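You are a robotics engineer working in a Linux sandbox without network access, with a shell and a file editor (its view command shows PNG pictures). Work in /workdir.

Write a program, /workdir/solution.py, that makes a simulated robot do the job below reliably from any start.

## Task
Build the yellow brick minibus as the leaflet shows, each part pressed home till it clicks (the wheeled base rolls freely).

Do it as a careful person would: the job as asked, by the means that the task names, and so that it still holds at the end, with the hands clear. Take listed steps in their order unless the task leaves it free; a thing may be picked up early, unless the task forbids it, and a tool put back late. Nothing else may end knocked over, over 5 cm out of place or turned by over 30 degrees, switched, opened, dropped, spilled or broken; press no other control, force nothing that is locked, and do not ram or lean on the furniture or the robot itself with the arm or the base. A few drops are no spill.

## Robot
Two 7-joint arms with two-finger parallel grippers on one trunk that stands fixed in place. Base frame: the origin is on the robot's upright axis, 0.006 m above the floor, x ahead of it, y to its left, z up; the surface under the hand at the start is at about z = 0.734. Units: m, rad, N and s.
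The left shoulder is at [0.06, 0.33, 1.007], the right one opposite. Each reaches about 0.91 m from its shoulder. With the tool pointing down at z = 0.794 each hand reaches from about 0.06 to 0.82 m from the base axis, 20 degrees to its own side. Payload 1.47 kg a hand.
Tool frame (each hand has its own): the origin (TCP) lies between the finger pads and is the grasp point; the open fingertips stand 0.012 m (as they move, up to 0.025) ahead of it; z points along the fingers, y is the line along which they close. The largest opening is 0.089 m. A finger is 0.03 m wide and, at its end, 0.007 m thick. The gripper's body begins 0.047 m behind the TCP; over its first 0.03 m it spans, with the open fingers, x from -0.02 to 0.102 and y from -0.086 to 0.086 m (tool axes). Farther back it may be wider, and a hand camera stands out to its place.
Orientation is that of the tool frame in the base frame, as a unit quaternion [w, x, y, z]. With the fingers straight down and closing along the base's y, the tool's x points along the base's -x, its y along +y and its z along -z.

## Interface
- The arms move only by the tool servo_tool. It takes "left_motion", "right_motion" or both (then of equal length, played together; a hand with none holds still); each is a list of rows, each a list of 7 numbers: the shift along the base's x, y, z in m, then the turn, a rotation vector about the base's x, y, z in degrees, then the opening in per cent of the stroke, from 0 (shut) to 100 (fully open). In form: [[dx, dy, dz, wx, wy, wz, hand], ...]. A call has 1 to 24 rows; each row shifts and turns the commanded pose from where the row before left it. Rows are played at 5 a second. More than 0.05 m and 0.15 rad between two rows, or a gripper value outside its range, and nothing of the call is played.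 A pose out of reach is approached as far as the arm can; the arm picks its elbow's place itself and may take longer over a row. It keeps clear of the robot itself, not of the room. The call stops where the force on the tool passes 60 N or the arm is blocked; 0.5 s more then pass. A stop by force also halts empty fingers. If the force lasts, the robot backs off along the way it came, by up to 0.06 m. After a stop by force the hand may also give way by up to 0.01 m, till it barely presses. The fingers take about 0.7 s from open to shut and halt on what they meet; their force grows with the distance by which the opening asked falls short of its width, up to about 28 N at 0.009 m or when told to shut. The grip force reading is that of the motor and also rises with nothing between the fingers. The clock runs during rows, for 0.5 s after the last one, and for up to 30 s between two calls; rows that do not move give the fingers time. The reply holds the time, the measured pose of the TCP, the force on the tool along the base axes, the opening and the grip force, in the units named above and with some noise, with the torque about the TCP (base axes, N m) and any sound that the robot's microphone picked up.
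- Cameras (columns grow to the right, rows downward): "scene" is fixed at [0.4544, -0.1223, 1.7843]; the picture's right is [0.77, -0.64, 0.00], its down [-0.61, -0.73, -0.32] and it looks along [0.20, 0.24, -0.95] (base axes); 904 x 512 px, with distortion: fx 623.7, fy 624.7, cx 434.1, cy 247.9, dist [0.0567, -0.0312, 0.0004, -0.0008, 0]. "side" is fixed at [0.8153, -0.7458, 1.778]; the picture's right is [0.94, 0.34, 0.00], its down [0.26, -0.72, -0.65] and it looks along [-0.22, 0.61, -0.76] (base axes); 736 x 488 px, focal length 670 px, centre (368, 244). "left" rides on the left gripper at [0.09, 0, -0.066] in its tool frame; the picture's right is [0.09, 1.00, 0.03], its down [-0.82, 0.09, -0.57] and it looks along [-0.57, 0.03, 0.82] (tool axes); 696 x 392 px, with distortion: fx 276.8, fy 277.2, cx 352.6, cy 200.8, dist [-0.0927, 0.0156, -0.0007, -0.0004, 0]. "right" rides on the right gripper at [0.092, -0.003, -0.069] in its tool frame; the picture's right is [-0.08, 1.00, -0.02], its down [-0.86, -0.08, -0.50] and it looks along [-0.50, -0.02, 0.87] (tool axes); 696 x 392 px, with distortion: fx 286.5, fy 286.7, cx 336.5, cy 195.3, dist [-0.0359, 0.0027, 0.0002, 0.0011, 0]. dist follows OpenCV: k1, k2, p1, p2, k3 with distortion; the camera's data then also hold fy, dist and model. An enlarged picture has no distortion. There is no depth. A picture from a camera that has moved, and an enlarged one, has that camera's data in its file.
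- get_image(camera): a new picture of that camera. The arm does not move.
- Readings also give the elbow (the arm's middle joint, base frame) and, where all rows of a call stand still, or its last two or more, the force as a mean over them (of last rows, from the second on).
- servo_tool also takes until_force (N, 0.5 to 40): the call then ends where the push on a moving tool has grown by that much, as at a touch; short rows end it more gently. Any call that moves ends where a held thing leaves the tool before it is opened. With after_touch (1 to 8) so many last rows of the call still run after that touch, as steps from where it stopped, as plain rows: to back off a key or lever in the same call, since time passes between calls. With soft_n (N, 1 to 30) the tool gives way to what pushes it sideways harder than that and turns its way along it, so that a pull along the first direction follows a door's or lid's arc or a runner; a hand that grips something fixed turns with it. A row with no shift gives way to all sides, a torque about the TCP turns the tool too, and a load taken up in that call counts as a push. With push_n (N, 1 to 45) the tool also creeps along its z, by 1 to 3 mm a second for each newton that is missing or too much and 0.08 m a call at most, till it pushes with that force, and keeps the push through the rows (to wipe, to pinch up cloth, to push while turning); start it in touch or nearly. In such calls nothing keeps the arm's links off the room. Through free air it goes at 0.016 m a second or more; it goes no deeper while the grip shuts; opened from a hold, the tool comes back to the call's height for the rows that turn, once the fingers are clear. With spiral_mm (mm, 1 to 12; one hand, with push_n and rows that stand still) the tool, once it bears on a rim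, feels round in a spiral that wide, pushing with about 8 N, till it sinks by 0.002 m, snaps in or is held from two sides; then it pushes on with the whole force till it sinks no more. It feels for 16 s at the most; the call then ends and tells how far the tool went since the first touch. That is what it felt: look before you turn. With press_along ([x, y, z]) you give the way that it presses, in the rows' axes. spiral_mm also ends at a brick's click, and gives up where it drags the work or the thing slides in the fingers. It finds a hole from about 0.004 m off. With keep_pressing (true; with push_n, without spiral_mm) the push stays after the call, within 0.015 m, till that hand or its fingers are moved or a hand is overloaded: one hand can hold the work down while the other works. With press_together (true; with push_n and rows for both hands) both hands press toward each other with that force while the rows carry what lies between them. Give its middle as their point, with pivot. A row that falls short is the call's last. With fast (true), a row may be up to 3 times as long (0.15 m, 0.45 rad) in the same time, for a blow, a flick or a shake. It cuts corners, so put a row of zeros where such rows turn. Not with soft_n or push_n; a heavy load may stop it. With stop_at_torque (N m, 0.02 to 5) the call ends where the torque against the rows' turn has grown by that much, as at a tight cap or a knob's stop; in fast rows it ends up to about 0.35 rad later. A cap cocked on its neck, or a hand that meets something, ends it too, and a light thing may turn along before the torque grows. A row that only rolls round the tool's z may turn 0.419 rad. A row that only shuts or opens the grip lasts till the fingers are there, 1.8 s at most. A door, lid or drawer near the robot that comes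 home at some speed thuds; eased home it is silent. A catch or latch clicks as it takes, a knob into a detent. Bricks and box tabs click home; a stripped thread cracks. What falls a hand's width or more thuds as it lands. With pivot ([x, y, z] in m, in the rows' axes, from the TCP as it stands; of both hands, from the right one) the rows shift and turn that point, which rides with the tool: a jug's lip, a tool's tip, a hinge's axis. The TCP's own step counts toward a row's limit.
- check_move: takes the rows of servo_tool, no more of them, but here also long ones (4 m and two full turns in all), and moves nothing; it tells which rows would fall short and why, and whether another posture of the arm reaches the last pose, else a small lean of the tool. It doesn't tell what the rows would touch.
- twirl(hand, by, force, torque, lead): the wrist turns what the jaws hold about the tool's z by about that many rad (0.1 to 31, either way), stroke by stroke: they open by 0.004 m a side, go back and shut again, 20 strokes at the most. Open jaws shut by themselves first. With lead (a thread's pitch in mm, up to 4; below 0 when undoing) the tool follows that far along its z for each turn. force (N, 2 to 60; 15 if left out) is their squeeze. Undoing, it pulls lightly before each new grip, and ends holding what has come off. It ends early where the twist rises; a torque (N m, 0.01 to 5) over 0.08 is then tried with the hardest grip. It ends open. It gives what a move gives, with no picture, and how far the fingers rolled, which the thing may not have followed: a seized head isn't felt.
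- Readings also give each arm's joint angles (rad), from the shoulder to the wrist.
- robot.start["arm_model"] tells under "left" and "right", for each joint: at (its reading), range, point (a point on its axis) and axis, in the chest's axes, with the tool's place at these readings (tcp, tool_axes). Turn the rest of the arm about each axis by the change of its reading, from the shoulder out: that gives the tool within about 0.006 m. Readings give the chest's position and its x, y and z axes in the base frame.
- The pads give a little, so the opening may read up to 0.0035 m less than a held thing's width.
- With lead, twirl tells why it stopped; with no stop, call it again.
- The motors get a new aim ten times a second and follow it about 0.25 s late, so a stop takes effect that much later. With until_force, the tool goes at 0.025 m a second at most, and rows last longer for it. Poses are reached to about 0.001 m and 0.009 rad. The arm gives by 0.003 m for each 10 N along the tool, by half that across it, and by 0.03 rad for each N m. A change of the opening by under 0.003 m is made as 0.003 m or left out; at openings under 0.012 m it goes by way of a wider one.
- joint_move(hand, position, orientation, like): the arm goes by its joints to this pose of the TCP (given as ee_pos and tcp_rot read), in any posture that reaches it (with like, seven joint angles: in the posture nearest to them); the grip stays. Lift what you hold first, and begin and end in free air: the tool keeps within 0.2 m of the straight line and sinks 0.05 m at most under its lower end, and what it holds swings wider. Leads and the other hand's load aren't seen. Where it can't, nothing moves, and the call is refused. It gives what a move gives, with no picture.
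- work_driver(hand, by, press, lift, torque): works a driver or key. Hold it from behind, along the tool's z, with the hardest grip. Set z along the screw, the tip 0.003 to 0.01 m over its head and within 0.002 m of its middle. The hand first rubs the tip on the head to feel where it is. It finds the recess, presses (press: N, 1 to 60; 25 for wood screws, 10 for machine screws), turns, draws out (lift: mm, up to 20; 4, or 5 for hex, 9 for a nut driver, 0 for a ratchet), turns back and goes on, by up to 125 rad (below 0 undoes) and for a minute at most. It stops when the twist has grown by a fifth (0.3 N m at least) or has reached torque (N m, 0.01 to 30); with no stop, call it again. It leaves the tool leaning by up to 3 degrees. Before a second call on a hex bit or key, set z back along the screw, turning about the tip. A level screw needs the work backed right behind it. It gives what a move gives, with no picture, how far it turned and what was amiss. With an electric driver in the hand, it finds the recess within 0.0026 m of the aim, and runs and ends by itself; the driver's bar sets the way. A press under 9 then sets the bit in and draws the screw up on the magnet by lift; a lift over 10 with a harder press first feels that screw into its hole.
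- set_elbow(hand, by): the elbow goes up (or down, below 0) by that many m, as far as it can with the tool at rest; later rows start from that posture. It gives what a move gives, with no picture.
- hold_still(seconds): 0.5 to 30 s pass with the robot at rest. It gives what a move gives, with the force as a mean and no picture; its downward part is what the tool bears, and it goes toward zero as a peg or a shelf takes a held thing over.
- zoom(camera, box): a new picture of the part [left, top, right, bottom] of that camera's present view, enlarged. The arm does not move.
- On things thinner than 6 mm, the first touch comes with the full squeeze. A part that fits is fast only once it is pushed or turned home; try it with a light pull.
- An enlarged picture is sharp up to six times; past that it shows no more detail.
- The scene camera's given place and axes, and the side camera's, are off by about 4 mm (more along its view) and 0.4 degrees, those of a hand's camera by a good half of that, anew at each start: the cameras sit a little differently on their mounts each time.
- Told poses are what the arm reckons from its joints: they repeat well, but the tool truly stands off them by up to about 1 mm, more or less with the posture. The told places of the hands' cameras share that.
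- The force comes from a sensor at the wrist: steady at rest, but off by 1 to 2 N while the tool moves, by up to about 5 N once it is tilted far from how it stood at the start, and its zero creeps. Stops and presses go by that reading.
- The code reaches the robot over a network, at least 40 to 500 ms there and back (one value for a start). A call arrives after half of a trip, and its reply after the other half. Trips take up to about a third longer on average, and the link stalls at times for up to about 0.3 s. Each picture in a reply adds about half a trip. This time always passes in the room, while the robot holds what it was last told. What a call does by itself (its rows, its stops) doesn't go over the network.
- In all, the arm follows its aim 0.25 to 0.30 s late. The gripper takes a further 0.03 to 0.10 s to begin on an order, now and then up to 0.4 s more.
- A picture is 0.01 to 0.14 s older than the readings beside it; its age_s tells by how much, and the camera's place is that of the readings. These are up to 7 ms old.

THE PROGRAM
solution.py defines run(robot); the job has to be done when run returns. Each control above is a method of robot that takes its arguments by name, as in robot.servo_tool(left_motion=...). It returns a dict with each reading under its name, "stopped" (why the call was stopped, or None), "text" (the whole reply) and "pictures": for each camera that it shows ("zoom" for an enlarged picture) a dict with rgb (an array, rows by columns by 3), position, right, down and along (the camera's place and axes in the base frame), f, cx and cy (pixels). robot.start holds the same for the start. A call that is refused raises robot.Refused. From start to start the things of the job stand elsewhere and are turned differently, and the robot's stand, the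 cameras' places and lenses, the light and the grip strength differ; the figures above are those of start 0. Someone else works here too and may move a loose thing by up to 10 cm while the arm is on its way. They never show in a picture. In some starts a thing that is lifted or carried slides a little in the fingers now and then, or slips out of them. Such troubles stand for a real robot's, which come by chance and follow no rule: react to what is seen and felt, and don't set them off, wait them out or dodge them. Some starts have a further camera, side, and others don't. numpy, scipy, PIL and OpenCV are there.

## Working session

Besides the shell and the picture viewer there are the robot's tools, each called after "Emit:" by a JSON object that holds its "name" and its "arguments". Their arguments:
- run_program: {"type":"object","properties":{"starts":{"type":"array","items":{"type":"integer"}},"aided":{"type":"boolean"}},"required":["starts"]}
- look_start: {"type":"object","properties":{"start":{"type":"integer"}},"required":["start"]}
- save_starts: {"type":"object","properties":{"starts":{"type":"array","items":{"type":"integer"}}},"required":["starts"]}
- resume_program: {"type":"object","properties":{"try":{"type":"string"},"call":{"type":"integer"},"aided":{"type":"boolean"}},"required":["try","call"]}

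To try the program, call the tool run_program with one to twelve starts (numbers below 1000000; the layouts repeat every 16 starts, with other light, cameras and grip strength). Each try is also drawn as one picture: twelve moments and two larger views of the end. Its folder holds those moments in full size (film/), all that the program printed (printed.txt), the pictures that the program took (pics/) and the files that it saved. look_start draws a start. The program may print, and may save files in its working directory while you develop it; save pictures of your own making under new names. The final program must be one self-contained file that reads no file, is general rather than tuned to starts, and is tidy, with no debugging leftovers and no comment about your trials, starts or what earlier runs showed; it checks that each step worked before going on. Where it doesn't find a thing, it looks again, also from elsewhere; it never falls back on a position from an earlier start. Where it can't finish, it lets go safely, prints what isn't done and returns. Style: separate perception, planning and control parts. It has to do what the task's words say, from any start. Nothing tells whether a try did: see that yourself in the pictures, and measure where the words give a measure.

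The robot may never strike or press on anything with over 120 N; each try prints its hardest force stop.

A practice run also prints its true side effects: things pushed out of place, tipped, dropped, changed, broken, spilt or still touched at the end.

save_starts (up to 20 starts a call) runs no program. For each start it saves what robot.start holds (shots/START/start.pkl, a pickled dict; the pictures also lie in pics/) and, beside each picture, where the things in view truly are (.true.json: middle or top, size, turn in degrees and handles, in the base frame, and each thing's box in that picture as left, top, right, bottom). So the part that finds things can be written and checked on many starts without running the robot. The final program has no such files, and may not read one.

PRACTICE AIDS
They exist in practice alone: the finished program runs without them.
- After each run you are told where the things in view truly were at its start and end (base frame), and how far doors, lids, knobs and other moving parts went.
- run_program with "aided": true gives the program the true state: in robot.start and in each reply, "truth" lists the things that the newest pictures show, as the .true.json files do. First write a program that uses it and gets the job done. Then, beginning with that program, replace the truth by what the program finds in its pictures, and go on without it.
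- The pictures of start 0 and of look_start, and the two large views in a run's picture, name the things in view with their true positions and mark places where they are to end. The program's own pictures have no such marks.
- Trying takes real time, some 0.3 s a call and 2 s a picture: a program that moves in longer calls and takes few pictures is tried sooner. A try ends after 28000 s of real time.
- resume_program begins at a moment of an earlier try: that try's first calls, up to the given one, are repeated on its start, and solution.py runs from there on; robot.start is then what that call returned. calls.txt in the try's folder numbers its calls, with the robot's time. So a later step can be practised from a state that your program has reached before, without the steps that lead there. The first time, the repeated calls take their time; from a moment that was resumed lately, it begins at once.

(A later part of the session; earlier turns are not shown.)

```bash
cd /workdir/dev; python3 ov.py 29:69 402 405 430 442 490 398; awk '$1>=60 && $1<=93 || $1>=414 && $1<=625 || $1>=935' ../runs/029_start72/printed.txt | grep -v 'detect \[\]\|SEATED\|press \[\|CHECKED\|^Setback\|sight\|STEP' | cut -c1-140
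```

```text
 61   132   detect ['small win 0.72', 'orange ro 0.62', 'white bri 0.71']
 61   132   close 0.80 [-1.87 -0.73  0.07][-0. -0. -0.] up [-0. -0.  1.]
 61   132   pick right cost 1.5 direct True w 64 open 82 at [ 714.6 -295.6  750.2] h74.5 t0.0 grasp [ 0.   0.  16.9] h-90.0 t0.0
 65   142   took w 63.5 err [-0.46  0.35 -0.35][ 0.23 -0.03 -0.09] F [-0.1 -0.2  0. ]
 73   153   PRESS 30.980640633856545
 78   158    ! ['heard: click'] None
The right floor brick is on.
 83   164   pick right cost 5.1 direct True w 64 open 82 at [ 742.5 -150.7  750.3] h162.7 t0.0 grasp [ 0.   3.3 21.5] h-90.0 t26.0
 85   170   close 0.70 [-1.39 -1.55 -0.09][-0.  0.  0.] up [-0. -0.  1.]
 85   170   pick right cost 5.1 direct True w 64 open 82 at [ 741.1 -152.3  750.2] h162.8 t0.0 grasp [ 0.   3.3 23.4] h-90.0 t14.0
 92   186 SETBACK the fingers did not get hold of the yellow brick
The left floor brick is on.
The white floor brick is on.
The bonnet is on.
The rear window is on.
414   835 DROP small window [459.9  55.6 875.7] h-3.8 t0.6 w 0.0 rel bus [-54. -11. 112.]
414   835 SETBACK the small window slipped out of the fingers
423   838   detect ['yellow br 0.75', 'orange ro 0.72', 'small win 0.73', 'wide wind 0.73']
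423   838   detect ['white bri 0.56 LYING', 'white bri 0.56 LYING', 'white bri 0.55 LYING', 'white bri 0.55 LYING', 'white bri 0.55 LYING', 
423   838   detect ['white bri 0.59 LYING', 'white bri 0.59 LYING', 'white bri 0.57 LYING', 'white bri 0.57 LYING', 'white bri 0.57 LYING', 
433   892   detect ['yellow br 0.65 LYING', 'small win 0.59 LYING', 'small win 0.63']
441   908   detect ['yellow br 0.70 LYING']
469   960   pick right cost 1.9 direct True w 32 open 50 at [ 623.9 -326.   759.5] h156.3 t0.0 grasp [ 0.   0.  27.4] h-90.0 t0.0
473   968   detect ['orange ro 0.65']
473   968   close 0.56 [-1.96 -0.4  -0.39][ 0.  -0.   0.3] up [-0. -0.  1.]
473   968   pick right cost 1.9 direct True w 32 open 50 at [ 622.  -326.4  759.1] h156.6 t0.0 grasp [ 0.   0.  27.4] h-90.0 t0.0
477   976   took w 31.5 err [ 0.47 -0.18 -0.7 ][-0.13 -0.22 -0.26] F [-0.2  0.1  0.1]
485   988   PRESS 14.0
487   991    ! ['heard: click'] None
The right side window is on.
492   996 SETBACK no small window is to be seen
503  1001   detect ['yellow br 0.75', 'orange ro 0.73', 'wide wind 0.73']
503  1001   detect ['white bri 0.56 LYING', 'white bri 0.56 LYING', 'white bri 0.55 LYING', 'white bri 0.55 LYING', 'white bri 0.55 LYING', 
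503  1001   detect ['yellow br 0.61 LYING', 'white bri 0.60 LYING', 'white bri 0.60 LYING', 'white bri 0.57 LYING', 'white bri 0.57 LYING', 
517  1065   detect ['yellow br 0.66 LYING', 'small win 0.54 LYING']
529  1092   detect ['yellow br 0.59 LYING', 'yellow br 0.72 LYING']
557  1144 SETBACK no small window is to be seen
566  1148   detect ['yellow br 0.75', 'orange ro 0.73', 'wide wind 0.74']
566  1148   detect ['white bri 0.57 LYING', 'white bri 0.55 LYING', 'white bri 0.55 LYING', 'white bri 0.55 LYING', 'white bri 0.55 LYING', 
566  1148   detect ['white bri 0.59 LYING', 'white bri 0.60 LYING', 'white bri 0.57 LYING', 'white bri 0.57 LYING', 'white bri 0.56 LYING', 
578  1207   detect ['yellow br 0.47 LYING']
582  1215   detect ['small win 0.45 LYING']
590  1228   detect ['small win 0.61 LYING']
595  1241   detect ['yellow br 0.63 LYING']
599  1251   detect ['small win 0.68 LYING', 'small win 0.52 LYING']
603  1262   detect ['yellow br 0.67 LYING']
603  1262   pick left cost 24.0 direct False w 43 open 53 at [473.3 125.4 743.7] h42.7 t90.0 grasp [-6.6 22.   2.1] h154.0 t90.0
609  1277   close 0.76 [ 0.02 -0.58 -1.04][-0.  -0.  -0.1] up [ 0.  1. -0.]
609  1277   pick left cost 24.4 direct False w 43 open 53 at [473.3 124.8 742.6] h42.5 t90.0 grasp [-6.6 22.   2.1] h154.0 t90.0
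613  1287   took w 42.9 err [-0.45 -0.92 -0.37][ 0.25  0.13 -0.01] F [ 0.  -0.1  2.7]
613  1287   staging [ 432.  -168.   744.3] h96.7 t90.0 up [ 0.  1. -0.]
620  1304   pick right cost 10.5 direct False w 32 open 50 at [ 432.1 -167.9  742.9] h96.7 t90.0 grasp [ 0.  23.   8.3] h-90.0 t62.0
625  1313   close 0.84 [5.06 1.98 0.59][  23.5 -178.5   -0. ] up [-0. -1.  0.]
625  1313   pick left cost 13.4 direct False w 32 open 50 at [ 437.2 -165.9  743.5] h98.3 t90.0 grasp [ -0.  -23.    8.3] h90.0 t62.0
The left side window is on.
The windscreen is on.
The rear roof brick is on.
The white roof brick is on.
938  2031   pick right cost 17.7 direct False w 32 open 50 at [ 702.9 -140.3  774.2] h-59.2 t90.0 grasp [35.2  0.   4.4] h0.0 t76.0
943  2040   detect ['yellow br 0.49 LYING']
943  2040   close 0.49 [-17.23   5.59 -23.8 ][  79.3  -97.6 -125.7] up [ 0.  1. -0.]
943  2040   pick right cost 20.9 direct False w 64 open 82 at [ 685.6 -134.7  750.4] h130.7 t90.0 grasp [ 0.  24.8 -0. ] h90.0 t90.0
946  2045   detect ['yellow br 0.49 LYING']
946  2045   close 0.49 [6.34 4.39 6.92][-60.2  66.9   2. ] up [-0. -0. -1.]
946  2045   pick right cost 13.9 direct False w 32 open 50 at [ 692.  -130.3  757.4] h133.2 t0.0 grasp [  8.3  -0.  -27.3] h0.0 t28.0
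953  2062 SETBACK the fingers did not get hold of the yellow brick
963  2067   detect ['orange ro 0.72']
963  2067   detect ['yellow br 0.57 LYING', 'yellow br 0.47 LYING', 'yellow br 0.45 LYING']
971  2111   detect ['yellow br 0.72 LYING']
971  2111   pick right cost 17.6 direct False w 32 open 50 at [ 699.4 -141.   773.3] h-153.5 t90.0 grasp [35.2 -0.   4.4] h-0.0 t76.0
974  2115   detect ['yellow br 0.45 LYING']
974  2115   close 0.45 [-16.38   6.09 -22.25][  72.7 -102.7 -125.8] up [ 0.  1. -0.]
974  2115   pick right cost 20.0 direct False w 64 open 82 at [ 683.  -134.9  751. ] h126.7 t90.0 grasp [ 0.  24.8 -0. ] h90.0 t90.0
977  2119   detect ['yellow br 0.50 LYING']
977  2119   close 0.50 [6.14 3.84 6.36][-55.1  71.1   1.7] up [ 0. -0. -1.]
977  2119   pick right cost 19.9 direct False w 64 open 82 at [ 689.1 -131.1  757.4] h128.8 t0.0 grasp [  0.   -3.3 -21.6] h90.0 t14.0
984  2133 SETBACK the fingers did not get hold of the yellow brick
993  2138   detect ['orange ro 0.73']
993  2138   detect ['yellow br 0.47 LYING']
993  2138   detect ['yellow br 0.57 LYING', 'yellow br 0.47 LYING', 'yellow br 0.47 LYING']
1001  2182   detect ['yellow br 0.51 LYING']
1003  2186   detect ['yellow br 0.60 LYING']
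1005  2189   detect ['yellow br 0.61 LYING']
1015  2208   detect ['yellow br 0.45 LYING']
1029  2231   detect ['yellow br 0.46 LYING']
1031  2235   pick right cost 17.6 direct False w 32 open 50 at [ 696.5 -138.3  774. ] h-177.3 t90.0 grasp [35.2 -0.   4.4] h-0.0 t76.0
1036  2246   detect ['yellow br 0.47 LYING']
1036  2246   close 0.47 [-12.74   3.44 -21.66][  71.9 -103.  -125.5] up [-0.  1.  0.]
1036  2246   pick right cost 21.0 direct False w 64 open 82 at [ 683.8 -134.8  752.4] h126.6 t90.0 grasp [ -0.   24.8 -14. ] h-90.0 t90.0
1039  2250   detect ['yellow br 0.48 LYING']
1039  2250   close 0.48 [5.93 3.64 4.24][-53.5  72.4  -0.3] up [ 0.  0. -1.]
1039  2250   pick right cost 21.1 direct False w 32 open 50 at [ 689.7 -131.2  756.6] h126.3 t0.0 grasp [  0.    0.  -23.2] h-180.0 t0.0
1046  2267 SETBACK the fingers did not get hold of the yellow brick
1055  2272   detect ['orange ro 0.72']
1055  2272   detect ['yellow br 0.62 LYING', 'yellow br 0.46 LYING', 'yellow br 0.46 LYING', 'yellow br 0.46 LYING']
1063  2320   detect ['yellow br 0.49 LYING']
1065  2324   detect ['yellow br 0.47 LYING', 'yellow br 0.54 LYING']
1097  2388   detect ['yellow br 0.45 LYING']
1097  2388   pick right cost 17.7 direct False w 32 open 50 at [ 690.2 -133.3  773.6] h22.4 t75.5 grasp [ 34.4   0.3 -13.5] h0.2 t61.5
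1102  2398   detect ['yellow br 0.47 LYING']
1102  2398   close 0.48 [ 7.72 -5.55  0.6 ][ -38.   -19.3 -165. ] up [ 0.97 -0.    0.25]
1102  2398   pick right cost 17.7 direct False w 32 open 50 at [ 697.9 -138.9  774.2] h31.4 t75.6 grasp [34.4 -0.1 13.4] h-0.1 t61.6
1109  2412 SETBACK the fingers did not get hold of the yellow brick
1118  2415   detect ['orange ro 0.74']
1118  2415   detect ['yellow br 0.47 LYING']
1118  2415   detect ['yellow br 0.57 LYING', 'yellow br 0.56 LYING', 'yellow br 0.46 LYING', 'yellow br 0.44 LYING']
1126  2459   detect ['yellow br 0.66 LYING']
1126  2459   pick right cost 17.9 direct False w 32 open 50 at [ 699.  -140.9  775.3] h-95.7 t90.0 grasp [32.3  0.  -0. ] h-180.0 t90.0
1129  2463   detect ['yellow br 0.52 LYING']
1129  2463   close 0.52 [-10.27   7.15 -18.58][ -9.6 -96.5 -65.2] up [-0.  0. -1.]
1129  2463   pick right cost 14.9 direct False w 32 open 50 at [ 688.7 -133.7  756.8] h132.1 t0.0 grasp [ 22.3   0.  -27.3] h-0.0 t28.0
1132  2470 SETBACK the yellow brick is not where it was
1141  2476   detect ['orange ro 0.73']
1141  2476   detect ['yellow br 0.44 LYING']
1141  2476   detect ['yellow br 0.60 LYING', 'yellow br 0.46 LYING', 'yellow br 0.44 LYING', 'yellow br 0.44 LYING']
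1149  2519   detect ['yellow br 0.51 LYING']
1151  2522   detect ['yellow br 0.53 LYING']
1153  2526   detect ['yellow br 0.71 LYING']
1153  2526   pick right cost 17.8 direct False w 32 open 50 at [ 693.8 -137.8  775.7] h47.1 t90.0 grasp [32.3 -0.   0. ] h0.0 t90.0
1156  2530   detect ['yellow br 0.52 LYING']
1156  2530   close 0.52 [ -5.31   4.43 -19.09][-10.9 -96.3 -64.8] up [-0.  0. -1.]
1156  2530   pick right cost 16.3 direct False w 32 open 38 at [ 688.5 -133.3  756.6] h131.5 t0.0 grasp [ -5.7   0.  -27.3] h-0.0 t28.0
1159  2537 SETBACK the yellow brick is not where it was
1168  2543   detect ['orange ro 0.73']
1168  2543   detect ['yellow br 0.57 LYING', 'yellow br 0.47 LYING']
1176  2588   detect ['yellow br 0.48 LYING']
1178  2592   detect ['yellow br 0.45 LYING']
1210  2659   detect ['yellow br 0.45 LYING']
1210  2659   pick right cost 14.2 direct False w 64 open 82 at [ 607.5 -274.8  781.8] h97.0 t72.0 grasp [ -1.8  17.7 -14. ] h-76.6 t80.0
1215  2669 SETBACK the yellow brick is not where it was
1215  2669 SETBACK too many setbacks in a row
Giving up: too many setbacks in a row.
Not done: front roof brick, roof light.
real 4653 cpu 1864
```

View /workdir/pics/m.png

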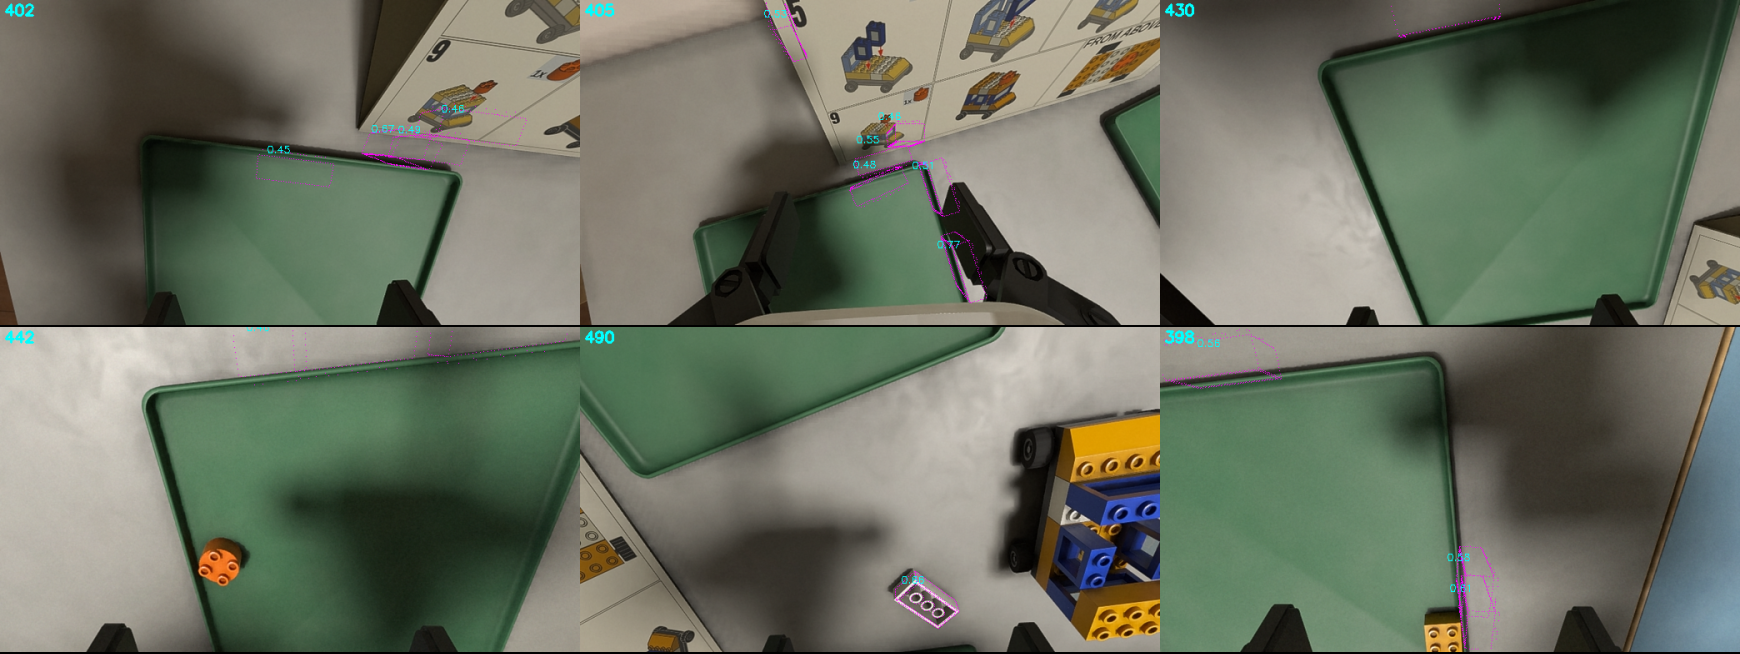

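```bash
cd /workdir && ls dev && wc -l dev/p*.py && cat dev/build.sh && cat dev/p2_see.py
```

```text
ask.py
ask0.py
ask2.py
ask3.py
build.sh
dbg.py
dist.py
e1.py
e2.py
e3.py
ed.py
farm.py
farmset.py
farmtrue.pkl
good_021.py
good_023.py
good_028.py
lg.py
mkexp.py
mont.py
ov.py
p1_model.py
p2_see.py
p3_table.py
p4_plan.py
p5_ctl.py
p6_job.py
p7_job.py
pr.sh
s1.py
s2.py
s3.py
s4.py
slip.py
sm.py
sm.sh
t1.py
t2.py
t20.py
t21.py
t3.py
t4.py
t5.py
t6.py
t7.py
t8.py
t9.py
t_lib.py
v0.py
x1.py
x2.py
x3.py
x4.py
x5.py
x6.py
x_lib.py
   383 dev/p1_model.py
   278 dev/p2_see.py
   191 dev/p3_table.py
   483 dev/p4_plan.py
   201 dev/p5_ctl.py
   257 dev/p6_job.py
   284 dev/p7_job.py
  2077 total
#!/bin/bash
# build.sh [final]
cd /workdir; cat dev/p[0-9]_*.py > solution.py
[ "$1" = final ] || cat dev/dbg.py >> solution.py
python3 -c "import runpy; runpy.run_path('solution.py')" && wc -l solution.py
# ======================================================================================
# Perception
# ======================================================================================

TINTS = {"orange": (-20, 32, 0.36), "yellow": (22, 68, 0.5), "blue": (190, 260, 0.3)}
FAINT_MATCH, FAIR_MATCH, CLEAR_MATCH, SURE_MATCH = 0.33, 0.44, 0.55, 0.65


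class Picture:
    """An undistorted picture. Its pose is the told one, put right by the camera's mount error."""

    def __init__(self, data, mount):
        axes = Rotation.from_matrix(np.c_[data["right"], data["down"], data["along"]]).as_matrix()
        self.rgb = np.ascontiguousarray(data["rgb"]).astype(np.float32)
        self.told = pose(data["position"], axes)
        self.pose = self.told @ mount
        self.eye = self.pose[:3, 3]
        self.focal = float(data["f"])
        self.centre = np.array([data["cx"], data["cy"]]) - 0.5
        self.size = np.array(self.rgb.shape[1::-1])
        self._fields, self._masks, self._explained = {}, {}, []

    def without(self, shapes):
        """The same picture, in which the edges of these shapes no longer count."""
        rest = copy.copy(self)
        rest._fields = {}
        rest._explained = [shape.only(self.margin(shape.points) > 5).seen_from(self.eye) for shape in shapes]
        return rest

    def local(self, points):
        return (points - self.eye) @ self.pose[:3, :3]

    def project(self, points):
        local = self.local(points)
        return self.centre + self.focal * local[..., :2] / np.maximum(local[..., 2:], 1e-4)

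    def margin(self, points):
        """How far inside the picture points lie, in pixels."""
        pixels = self.project(points)
        return np.minimum(pixels, self.size - 1 - pixels).min(-1)

    def scale(self, point):
        """Pixels for each metre at this point."""
        return self.focal / max(self.local(point)[2], 0.02)

    def read(self, image, points):
        """An image's values where these points show; zero outside."""
        pixels = np.clip(np.rint(self.project(points)), 0, self.size - 1).astype(int)
        values = image[pixels[..., 1], pixels[..., 0]]
        values[self.margin(points) < 0] = 0
        return values

    def directions(self, points, tangents):
        local, along = self.local(points), tangents @ self.pose[:3, :3]
        return unit(along[..., :2] * local[..., 2:] - local[..., :2] * along[..., 2:])

    @cached_property
    def smooth(self):
        return cv2.GaussianBlur(self.rgb, (0, 0), 0.7)

    def edge_field(self, shrink):
        """Edge strength (0 to 1) and twice the edge's direction, as complex numbers."""
        if shrink not in self._fields:
            image = cv2.resize(self.rgb, None, fx=shrink, fy=shrink, interpolation=cv2.INTER_AREA)
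            gx, gy = (cv2.Scharr(image, -1, *order) / 32 for order in ((1, 0), (0, 1)))
            energy = (gx * gx + gy * gy).sum(2) + (1.5 + 0.025 * length(image)) ** 2
            parts = np.dstack([(gy * gy - gx * gx).sum(2), -2 * (gx * gy).sum(2)]) / energy[..., None]
            drawn = np.zeros_like(parts)
            for edges in self._explained:
                columns, rows = (shrink * (self.project(edges.points) + 0.5)).astype(int).T
                dx, dy = self.directions(edges.points, edges.tangents).T
                drawn[rows, columns] = np.c_[dx * dx - dy * dy, 2 * dx * dy]
            parts[(unit(parts) * unit(cv2.blur(drawn, (3, 3)))).sum(2) > 0.7] = 0
            parts = cv2.GaussianBlur(parts, (0, 0), 0.7)
            self._fields[shrink] = np.pad((parts[..., 0] + 1j * parts[..., 1])[1:-1, 1:-1], 1)
        return self._fields[shrink]

    def mask(self, colour):
        if colour not in self._masks:
            self._masks[colour] = colour_mask(self.rgb, colour)
        return self._masks[colour]


def colour_mask(rgb, colour):
    hue, saturation, _ = cv2.split(cv2.cvtColor(cv2.GaussianBlur(rgb, (0, 0), 1.2) + 2, cv2.COLOR_RGB2HSV))
    if colour not in TINTS:
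        return saturation < 0.5
    first_hue, last_hue, least_saturation = TINTS[colour]
    return ((hue - first_hue) % 360 < last_hue - first_hue) & (saturation > least_saturation)


def scan(picture, shape, rotations, centres, density=1.2 / MM):
    """How well a shape's edges show (-1 to 1), for each rotation and each of some close centres."""
    middle = centres.mean(0)
    shrink = min(1.0, 2 ** (np.round(2 * np.log2(density / picture.scale(middle))) / 2))
    edges = picture.edge_field(shrink)
    back = np.swapaxes(rotations, 1, 2)
    points = shape.points @ back
    facing = shape.facing(unit((picture.eye - middle - points) @ rotations))
    ways = picture.directions(middle + points, shape.tangents @ back)
    weights = (facing * (ways[..., 0] - 1j * ways[..., 1]) ** 2).astype(np.complex64)
    lens = shrink * np.array([[picture.focal, 0, 0], [0, picture.focal, 0], [*(picture.centre + 0.5), 1 / shrink]])
    offsets = (points @ picture.pose[:3, :3] @ lens).astype(np.float32)
    origins = (picture.local(centres) @ lens).astype(np.float32)
    scores = []
    batch = max(1, 50000 // (len(centres) * len(shape.points)))
    for some in (slice(first, first + batch) for first in range(0, len(rotations), batch)):
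        u, v, depth = (origins[None, :, None, k] + offsets[some, None, :, k] for k in range(3))
        index = (np.clip(v / depth, 0, edges.shape[0] - 1).astype(np.int32) * edges.shape[1]
                 + np.clip(u / depth, 0, edges.shape[1] - 1).astype(np.int32))
        scores.append((edges.take(index) @ weights[some, :, None])[..., 0].real)
    return np.vstack(scores) / np.maximum(facing.sum(1), 1)[:, None]


def edge_offsets(picture, pixels, normals, spread):
    """How far along its normal an edge lies from each pixel, and how sure that is."""
    stride = max(0.5, spread / 5)
    steps = span(3 * spread + 2, stride)
    lines = pixels[:, None] + steps[None, :, None] * normals[:, None]
    sideways = (normals[:, ::-1] * [1, -1])[:, None]
    profile = np.mean([cv2.remap(picture.smooth, (lines + k * sideways).astype(np.float32), None,
                                 cv2.INTER_LINEAR, borderMode=cv2.BORDER_REPLICATE) for k in (-1.3, 0, 1.3)], 0)
    slope = length(profile[:, 2:] - profile[:, :-2]) / np.sqrt(2 * stride)
    before, here, after = slope[:, :-2], slope[:, 1:-1], slope[:, 2:]
    peak = (here > before) & (here >= after)
    places = steps[2:-2] + peak * stride / 2 * (before - after) / np.minimum(before - 2 * here + after, -1e-6)
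    contrast = (here / (1.5 + 0.025 * length(profile[:, 2:-2]))) ** 2
    weights = peak * contrast / (1 + contrast) * np.exp(-0.5 * (places / spread) ** 2)
    total = weights.sum(1)
    return (weights * places).sum(1) / (total + 1e-9), total / (total + 0.3)


def shown_edges(picture, shape, place, screens=()):
    back = inverse(place)
    shape = shape.only(picture.margin(apply(place, shape.points)) > 3)
    return shape.seen_from(apply(back, picture.eye), [screen.moved(back) for screen in screens])


def fit(picture, shape, guess, doubt, screens=(), reach=1.0 * MM):
    """Draws a shape onto the picture's edges, from a pose that is off by about `reach` at most.

    Doubt is how far the guess may be off, along and about the shape's own axes. Gives the pose,
    how well the edges match there, and how many of them are in view.
    """
    place, scale = guess, picture.scale(guess[:3, 3])
    stiffness = np.diag(1 / np.square(doubt))
    for turn_number, spread in enumerate(np.geomspace(reach, 0.2 * MM, 10)):
        if turn_number % 5 == 0:
            edges = shown_edges(picture, shape, place, screens)
            if len(edges.points) < 25:
                return guess, 0.0, 0
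        points = apply(place, edges.points)
        local = picture.local(points)
        normals = picture.directions(points, edges.tangents @ place[:3, :3].T)[:, ::-1] * [-1, 1]
        offsets, weights = edge_offsets(picture, picture.project(points), normals, max(0.8, spread * scale))
        pull = np.c_[normals, -(normals * local[:, :2]).sum(1) / local[:, 2]] * picture.focal / local[:, 2:]
        pull = pull @ picture.pose[:3, :3].T @ place[:3, :3]
        jacobian = np.c_[pull, np.cross(edges.points, pull)]
        weighted = jacobian.T * weights / 4
        strain = stiffness @ to_twist(inverse(guess) @ place)
        place = place @ from_twist(np.linalg.solve(weighted @ jacobian + stiffness, weighted @ offsets - strain))
    quality = scan(picture, edges, place[None, :3, :3], place[None, :3, 3], density=2.5 / MM)[0, 0]
    return place, float(quality), len(edges.points)


def fit_firmly(picture, shape, guess, doubt, screens=(), hop=PITCH):
    """Fits till the pose settles, and makes sure that it is not a whole stud off."""
    best = fit(picture, shape, guess, doubt, screens, 1.3 * MM)
    for _ in range(3):
        place, quality, _ = best
        if quality < 0.7 * FAINT_MATCH:
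            break
        hops = apply(place, hop * np.array([0 * X, X, -X, Y, -Y]))
        edges = shown_edges(picture, shape, place, screens)
        scores = np.array([scan(picture, edges, place[None, :3, :3], centre[None])[0, 0] for centre in hops])
        settled = length(place[:3, 3] - guess[:3, 3]) < 1.5 * MM
        scores[0] *= 0.9 if settled else 1.0
        if settled and (hop == 0 or scores.argmax() == 0):
            break
        guess = pose(hops[scores.argmax()], place[:3, :3])
        other = fit(picture, shape, guess, doubt, screens)
        if other[1] <= quality:
            break
        best = other
    return best


def colour_match(picture, kind, place, screens=()):
    """Whether a part shows in its colour (0 to 1); glare may wash out most of a tint."""
    edges = shape_of(kind).points
    points = apply(place, 0.8 * edges[np.abs(edges[:, 2]) <= kind.half[2] + 1e-6])
    shown = picture.margin(points) > 0
    for screen in screens:
        shown &= ~screen.hides(points, unit(picture.eye - points))
    share = picture.read(picture.mask(kind.colour), points[shown]).mean() if shown.any() else 0.0
    return float(np.interp(share, (0.05, 0.3) if kind.colour in TINTS else (0.5, 0.8), (0, 1)))


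def overlap(first, second):
    """Whether two sightings claim the same room."""
    if length(first.position - second.position) > length(first.kind.half) + length(second.kind.half):
        return False
    for one, other in ((first, second), (second, first)):
        points = apply(one.pose, grid(*[np.linspace(-1, 1, 4)] * 3) * (one.kind.half - 5 * MM))
        points[:, 2] = other.position[2]
        if shape_of(other.kind).solids[0].moved(other.pose).distance(points).min() < 0:
            return True
    return False


def likely_middles(picture, kind, scale):
    """Where in a picture the middle of such a part may lie."""
    def square(size):
        return (int(size * scale) | 1,) * 2

    filled = cv2.morphologyEx(picture.mask(kind.colour).astype(np.float32), cv2.MORPH_CLOSE, np.ones(square(0.8 * kind.height)))
    likely = cv2.blur(filled, square(PITCH)) > 0.4
    if kind.colour not in TINTS:
        near, far = (cv2.blur(picture.rgb.min(2), square(size)) for size in (0.02, 0.12))
        likely &= (cv2.blur(np.abs(picture.edge_field(1.0)), square(2 * PITCH)) > 0.1) & (near > 1.08 * far)
    return likely


def sweep(picture, shape, rotations, centres):
    """The likeliest poses of a shape among many centres, patch by patch, each with its score."""
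    hints = []
    patches = np.unique(centres[:, :2] // (24 * MM), axis=0, return_inverse=True)[1].ravel()
    for patch in np.unique(patches):
        close = centres[patches == patch]
        scores = scan(picture, shape, rotations, close)
        for _ in range(2):
            r, c = np.unravel_index(scores.argmax(), scores.shape)
            hints.append((pose(close[c], rotations[r]), float(scores[r, c])))
            scores[:, length(close - close[c]) < 10 * MM] = -1
    return hints


def share_out(pictures, low, high, floor_at):
    """Spots on the floor between two corners, grouped by the picture that shows them best."""
    places = grid(*[np.arange(a, b, 2 * MM) for a, b in zip(low, high)])
    spots = np.c_[places, floor_at(places)]
    choices = np.argmax([picture.margin(spots + LEVEL * Z) for picture in pictures], 0)
    return [(picture, spots[choices == k]) for k, picture in enumerate(pictures) if (choices == k).any()]


def detect(pictures, kinds, low, high, floor_at, screens=(), known=(), lie=UPRIGHT):
    """Finds parts of these kinds between two corners on the table, the best seen first."""
    hints = []
    for kind, (picture, spots) in itertools.product(kinds, share_out(pictures, low, high, floor_at)):
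        likely = likely_middles(picture, kind, picture.scale(spots.mean(0)))
        sample = shape_of(kind).thinned(260)
        for resting in resting_turns(kind, lie):
            likenesses = kind.symmetry if abs(resting[2, 2]) > 0.999 else 1
            angles = np.arange(0, 2 * np.pi / likenesses, 2.8 * MM / length(kind.half))
            centres = spots + Z * underside(kind, resting)
            hints += [(Thing(kind, *hint), picture) for hint in
                      sweep(picture, sample, turn(np.outer(angles, Z)) @ resting, centres[picture.read(likely, centres)])]
    sightings, tried = [], []
    for hint, picture in sorted(hints, key=lambda pair: -pair[0].quality):
        if hint.quality < FAINT_MATCH / 2:
            break
        rivals = [other for other in tried if other.kind is hint.kind and overlap(hint, other)]
        if len(rivals) > (12 if lie == LEANING else 3) or rivals and hint.quality < 0.7 * rivals[0].quality:
            continue
        tried.append(hint)
        upward = np.abs(hint.pose[2, :3])
        doubt = np.r_[10 * MM - 7 * MM * upward, (8 if lie == LEANING else 0.5) * DEG + 5 * DEG * upward]
        place, quality, count = fit_firmly(picture, shape_of(hint.kind), hint.pose, doubt, screens)
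        quality *= colour_match(picture, hint.kind, place, screens)
        if quality > FAIR_MATCH:
            sightings.append(Thing(hint.kind, levelled(place), quality, quality ** 2 * np.sqrt(count)))
    found = []
    for thing in sorted(sightings, key=lambda thing: -thing.evidence):
        if not any(overlap(thing, other) for other in [*known, *found]):
            found.append(thing)
    return found
```

```bash
cd /workdir && cat dev/p6_job.py
```

```text
class Workshop:
    """Both arms and the cameras, with what is known of the table: moves about, looks and handles parts."""

    def __init__(self, robot):
        self.link = Link(robot)
        self.world = World()
        self.scene = Camera(self.link, "scene")
        self.arms = {side: Arm(self.link, side) for side in ("left", "right")}
        self.shoulders = {side: arm.shoulder for side, arm in self.arms.items()}
        self.helper = None

    # ---- getting about

    def other(self, arm):
        return next(other for other in self.arms.values() if other is not arm)

    def travel(self, arm, goal, below=0.025, stride=0.04):
        """Goes to a pose over everything on the way; `below` is how far hand or load hang under the TCP."""
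        if not self.helper:
            self.park(self.other(arm))
        start = arm.tool
        breadth = 0.16 + 0.2 * max(length(start[:2, 2]), length(goal[:2, 2])) ** 2
        safe = self.world.skyline(start[:3, 3], goal[:3, 3], breadth) + below + 0.012
        for stop in plan_climb(arm.shoulder, start, safe) + plan_climb(arm.shoulder, goal, safe)[::-1] + [goal]:
            blocked = arm.move(stop, stride)
            if not blocked and not arm.is_at(stop):
                arm.move(raised(arm.tool, 0.06), stride)
                arm.swing(raised(stop, max(0.0, safe - stop[2, 3]) + 0.06), arm.reading("joint angles"))
                arm.move(stop, stride)
            if not arm.is_at(stop):
                raise Setback(f"the {arm.side} arm stopped on its way")

    def park(self, arm):
        if not arm.parked:
            lift = self.world.table + 0.22 - arm.tool[2, 3]
            if lift > 0:
                arm.move(raised(arm.tool, lift))
            arm.park()

    def view(self, point, distance, angle, sides=("left", "right")):
        """Brings a hand's camera to where it looks at a point; gives its arm."""
        _, side, goal = plan_view(self.world, {side: self.shoulders[side] for side in sides}, point, distance, angle)
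        self.arms[side].opening = STROKE
        self.travel(self.arms[side], goal)
        return self.arms[side]

    # ---- looking

    def calibrate(self, arm):
        """Finds how the hand's camera sits on its bracket, from several views of the base."""
        world = self.world
        sightings, arm.opening = [], STROKE
        for angle, lean, height in ((0, 0, 0.09), (0, 20, 0.09), (-75, 0, 0.07), (-30, -15, 0.1), (20, -20, 0.09),
                                    (75, 0, 0.07)):
            goal = hand_down(arm.shoulder, world.bus[:3, 3] + height * Z, angle * DEG, lean * DEG)
            goal[:2, 3] -= 0.08 * goal[:2, 2]
            self.travel(arm, goal)
            picture = arm.look_at(apply(world.bus, 1.25 * shape_of(BASE).points))
            place, quality = track_bus(picture, (), world.bus, arm.screens, depth=6 * MM)
            if quality > CLEAR_MATCH:
                sightings.append((picture.told, inverse(picture.pose) @ place))
        if len(sightings) < 4:
            raise Setback("the base was lost from view")
        mount, bus, misfit = solve_mount(sightings)
        if misfit > 3:
            raise Setback("the views of the base disagree")
        arm.camera.mount, world.bus = mount, levelled(bus)
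        world.table = bus[2, 3] + PLATE / 2 - DECK

    def align_scene(self):
        """Shifts the scene camera so that it sees the base where the hands' cameras do."""
        bus, scene = self.world.bus, self.scene
        for arm in self.arms.values():
            self.park(arm)
        seen, quality = follow_bus(scene.look_at(around(bus[:3, 3], 0.12)), (), bus)
        shift = bus[:3, 3] - seen[:3, 3]
        if quality > FAIR_MATCH and length(shift) < 0.03:
            scene.mount = inverse(scene.told) @ pose(shift) @ scene.told @ scene.mount

    def survey(self, thoroughly=False):
        """Maps the table and finds the bus and the parts with the scene camera."""
        world = self.world
        for arm in self.arms.values():
            self.park(arm)
        overview = self.scene.shoot()
        world.trays = TableMap(overview, world.table + 0.75 * TRAY_RIM).trays()
        low, high = world.extent()
        pictures = self.scene.cover(grid(*map(np.linspace, low, high), [world.table]))
        bus, quality = None, 0.0
        if world.bus is not None:
            bus, quality = follow_bus(max(pictures, key=lambda p: p.margin(world.bus[:3, 3])), world.built, world.bus)
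        if quality < CLEAR_MATCH:
            bus, quality = max((bus, quality), find_bus(pictures, world.built, low, high, world.floor_at),
                               key=lambda result: result[1])
        if quality < FAINT_MATCH:
            raise Setback("the bus is nowhere to be seen")
        if not world.built and world.bus is not None and bus[:3, 0] @ world.bus[:3, 0] < 0:
            bus = bus @ BASE.likenesses[1]
        world.bus, world.loose, world.glimpses = levelled(bus), [], []
        table_map = TableMap(overview, world.table)
        world.bare, world.room = table_map.bare_places(world.trays, world.bus[:3, 3])
        world.leaflet = table_map.leaflet(world.trays, world.bus[:3, 3])
        world.note_missing(detect(pictures, world.missing(), low, high, world.floor_at, known=world.known()), FAIR_MATCH)
        for lie in (FLAT, LEANING) if thoroughly else (FLAT,):
            rest = [picture.without(world.shapes()) for picture in pictures if world.missing()]
            world.note_missing(detect(rest, world.missing(), low, high, world.top_at, lie=lie) if rest else [])

    def spot(self, arm, picture, kinds, middle, radius, known, lie):
        """The parts of these kinds that a hand's picture shows whole, round a point."""
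        found = detect([picture], kinds, middle[:2] - radius - 0.02, middle[:2] + radius + 0.02, self.world.floor_at,
                       arm.screens, known, lie)
        return [thing for thing in found if np.abs(thing.position - middle)[:2].max() < radius
                and (picture.margin(thing.points) > 0).mean() > 0.95]

    def close_look(self, arm, thing):
        """Looks at a thing and its neighbours with the hand's camera; gives the thing as seen now."""
        world = self.world
        picture = arm.look_at(around(thing.position, 0.085))
        if thing.kind is BASE:
            bus, quality = track_bus(picture, (), thing.pose, arm.screens, 2.0, 15 * MM)
            if quality < FAIR_MATCH:
                raise Setback("the base is not where it was")
            world.bus, world.table = levelled(bus), bus[2, 3] + PLATE / 2 - DECK
            return Thing(BASE, world.bus)
        world.loose.remove(thing)
        seen = track_either_way(picture, thing, arm.screens + bodies(world.built, world.bus))
        if seen.quality < CLEAR_MATCH:
            picture = arm.look_at(around(thing.position, 0.15))
            found = self.spot(arm, picture, [thing.kind], thing.position, 0.15, world.known(), FLAT)
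            seen = max([seen, *found], key=lambda other: other.quality)
        if seen.quality < FAIR_MATCH:
            raise Setback(f"the {thing.kind.name} is not where it was")
        seen.pose = levelled(seen.pose)
        kinds = dict.fromkeys(step.kind for step in world.steps_left())
        world.note([seen] + self.spot(arm, picture, kinds, seen.position, 0.085, [Thing(BASE, world.bus), seen], UPRIGHT))
        return seen

    def search(self, near, angle):
        """Looks with the hands' cameras for the parts that the scene camera does not show."""
        world = self.world
        for place in plan_search(world, near):
            if world.missing() and plan_view(world, self.shoulders, place, 0.26, angle)[0] < 10:
                arm = self.view(place, 0.26, angle)
                picture = arm.look_at(around(place, 0.13))
                world.note_missing(self.spot(arm, picture, world.missing(), place, 0.13, world.known(), FLAT))
        world.trust_glimpses()

    def see_bus(self, picture, screens, slack=1.0):
        bus, quality = follow_bus(picture, self.world.built, self.world.bus, screens, slack)
        if quality < (FAINT_MATCH if length(bus[:3, 3] - self.world.bus[:3, 3]) < 3 * MM else FAIR_MATCH):
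            raise Setback("the bus is not where it was")
        self.world.bus = bus

    # ---- handling

    @contextmanager
    def trying(self, tool):
        """Notes a tool pose if it leads to a setback, so that the next plan is another one."""
        try:
            yield
        except Setback:
            self.world.mishaps.append(tool)
            raise

    def approach(self, things, step):
        """Brings a hand over one of these things and settles, from close by, how to take it."""
        looked = []
        for _ in range(6):
            pick = plan_pick(self.world, things, self.shoulders, step)
            if pick is None:
                break
            arm, hover = self.arms[pick.side], raised(pick.tool, 0.07)
            change = difference(arm.tool, hover)
            near = length(change[:3]) < 0.025 and length(change[3:]) < 20 * DEG
            if looked[-1:] == [arm] and (near or looked.count(arm) > 1):
                return pick
            arm.opening = STROKE
            with self.trying(pick.tool):
                self.travel(arm, hover)
                things = [self.close_look(arm, pick.thing)]
            looked.append(arm)
        raise Setback(f"there is no way to take the {things[0].kind.name}")

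    def take(self, pick):
        """Shuts the fingers on a thing; gives the arm that holds it."""
        arm = self.arms[pick.side]
        if not arm.is_at(raised(pick.tool, 0.07)):
            self.travel(arm, raised(pick.tool, 0.07))
        arm.opening = pick.opening
        arm.move(raised(pick.tool, 0.05), 0.008)
        if not arm.feel(raised(pick.tool, 5 * MM), 5, 5 * MM):
            arm.feel(pick.tool, 5, 2.5 * MM)
        if length(arm.tool[:3, 3] - pick.tool[:3, 3]) < 3 * MM:
            arm.grip(0)
            if abs(arm.width - pick.grasp.width) < 4 * MM:
                self.world.loose = [thing for thing in self.world.loose if thing is not pick.thing]
                arm.load = Thing(pick.thing.kind, inverse(arm.tool) @ pick.thing.pose)
                return arm
            arm.grip(pick.opening)
        self.world.mishaps.append(pick.tool)
        arm.move(raised(arm.tool, 0.06), 0.02)
        raise Setback(f"the fingers did not get hold of the {pick.thing.kind.name}")

    def carry(self, arm, place):
        """Brings the hand's load to a pose."""
        goal = place @ inverse(arm.load.pose)
        below = [tool[2, 3] - part[2, 3] + underside(arm.load.kind, part)
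                 for tool, part in ((arm.tool, arm.tool @ arm.load.pose), (goal, place))]
        self.travel(arm, goal, max(0.025, *below), 0.03)

    def put_down(self, arm, place):
        """Carries the hand's load to a pose on the table and lets go of it; gives where it stands."""
        hold = inverse(arm.load.pose)
        with self.trying(place @ hold):
            self.carry(arm, raised(place, 0.05))
            touched = arm.feel(raised(place, 0.012) @ hold, 5, 5 * MM) or arm.feel(raised(place, -0.012) @ hold)
            if not touched and arm.tool[2, 3] > (place @ hold)[2, 3]:
                raise Setback(f"the {arm.side} arm does not reach down to the table")
        place = levelled(arm.tool @ arm.load.pose)
        arm.let_go(0.01)
        return place

    def reclaim(self, arm):
        """Shuts the fingers again on their last load if it clings to one of them."""
        part, arm.last_load = arm.last_load, None
        if clings(arm.look_at(around(arm.tool[:3, 3], 0.05)), part, arm.tool, arm.width, arm.screens):
            arm.load = part
            arm.grip(0)

    def set_aside(self, arm, step=None):
        """Puts the hand's load down: a part where it can be taken anew, the base where it is built on."""
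        world, kind = self.world, arm.load.kind
        if kind is BASE:
            world.bus = self.put_down(arm, plan_work_pose(world, self.shoulders, arm.side, arm.load))
        else:
            place = plan_staging(world, self.shoulders, arm.side, arm.tool, arm.load, step)
            world.loose.append(Thing(kind, self.put_down(arm, place)))

    def fetch(self, step):
        """Clears the bus and takes a part so that it can be set on; gives the arm that holds it."""
        world = self.world
        for stray in world.in_the_way():
            if stray.kind is not step.kind and stray in world.loose:
                self.set_aside(self.take(self.approach([stray], None)))
        things = [thing for thing in world.in_the_way() or world.loose if thing.kind is step.kind]
        if not things:
            raise Setback(f"no {step.kind.name} is to be seen")
        for _ in range(6):
            pick = self.approach(things, step)
            arm = self.take(pick)
            if pick.direct:
                return arm
            self.set_aside(arm, step)
            things = world.loose[-1:]
        raise Setback(f"there is no good hold of the {step.kind.name}")
```

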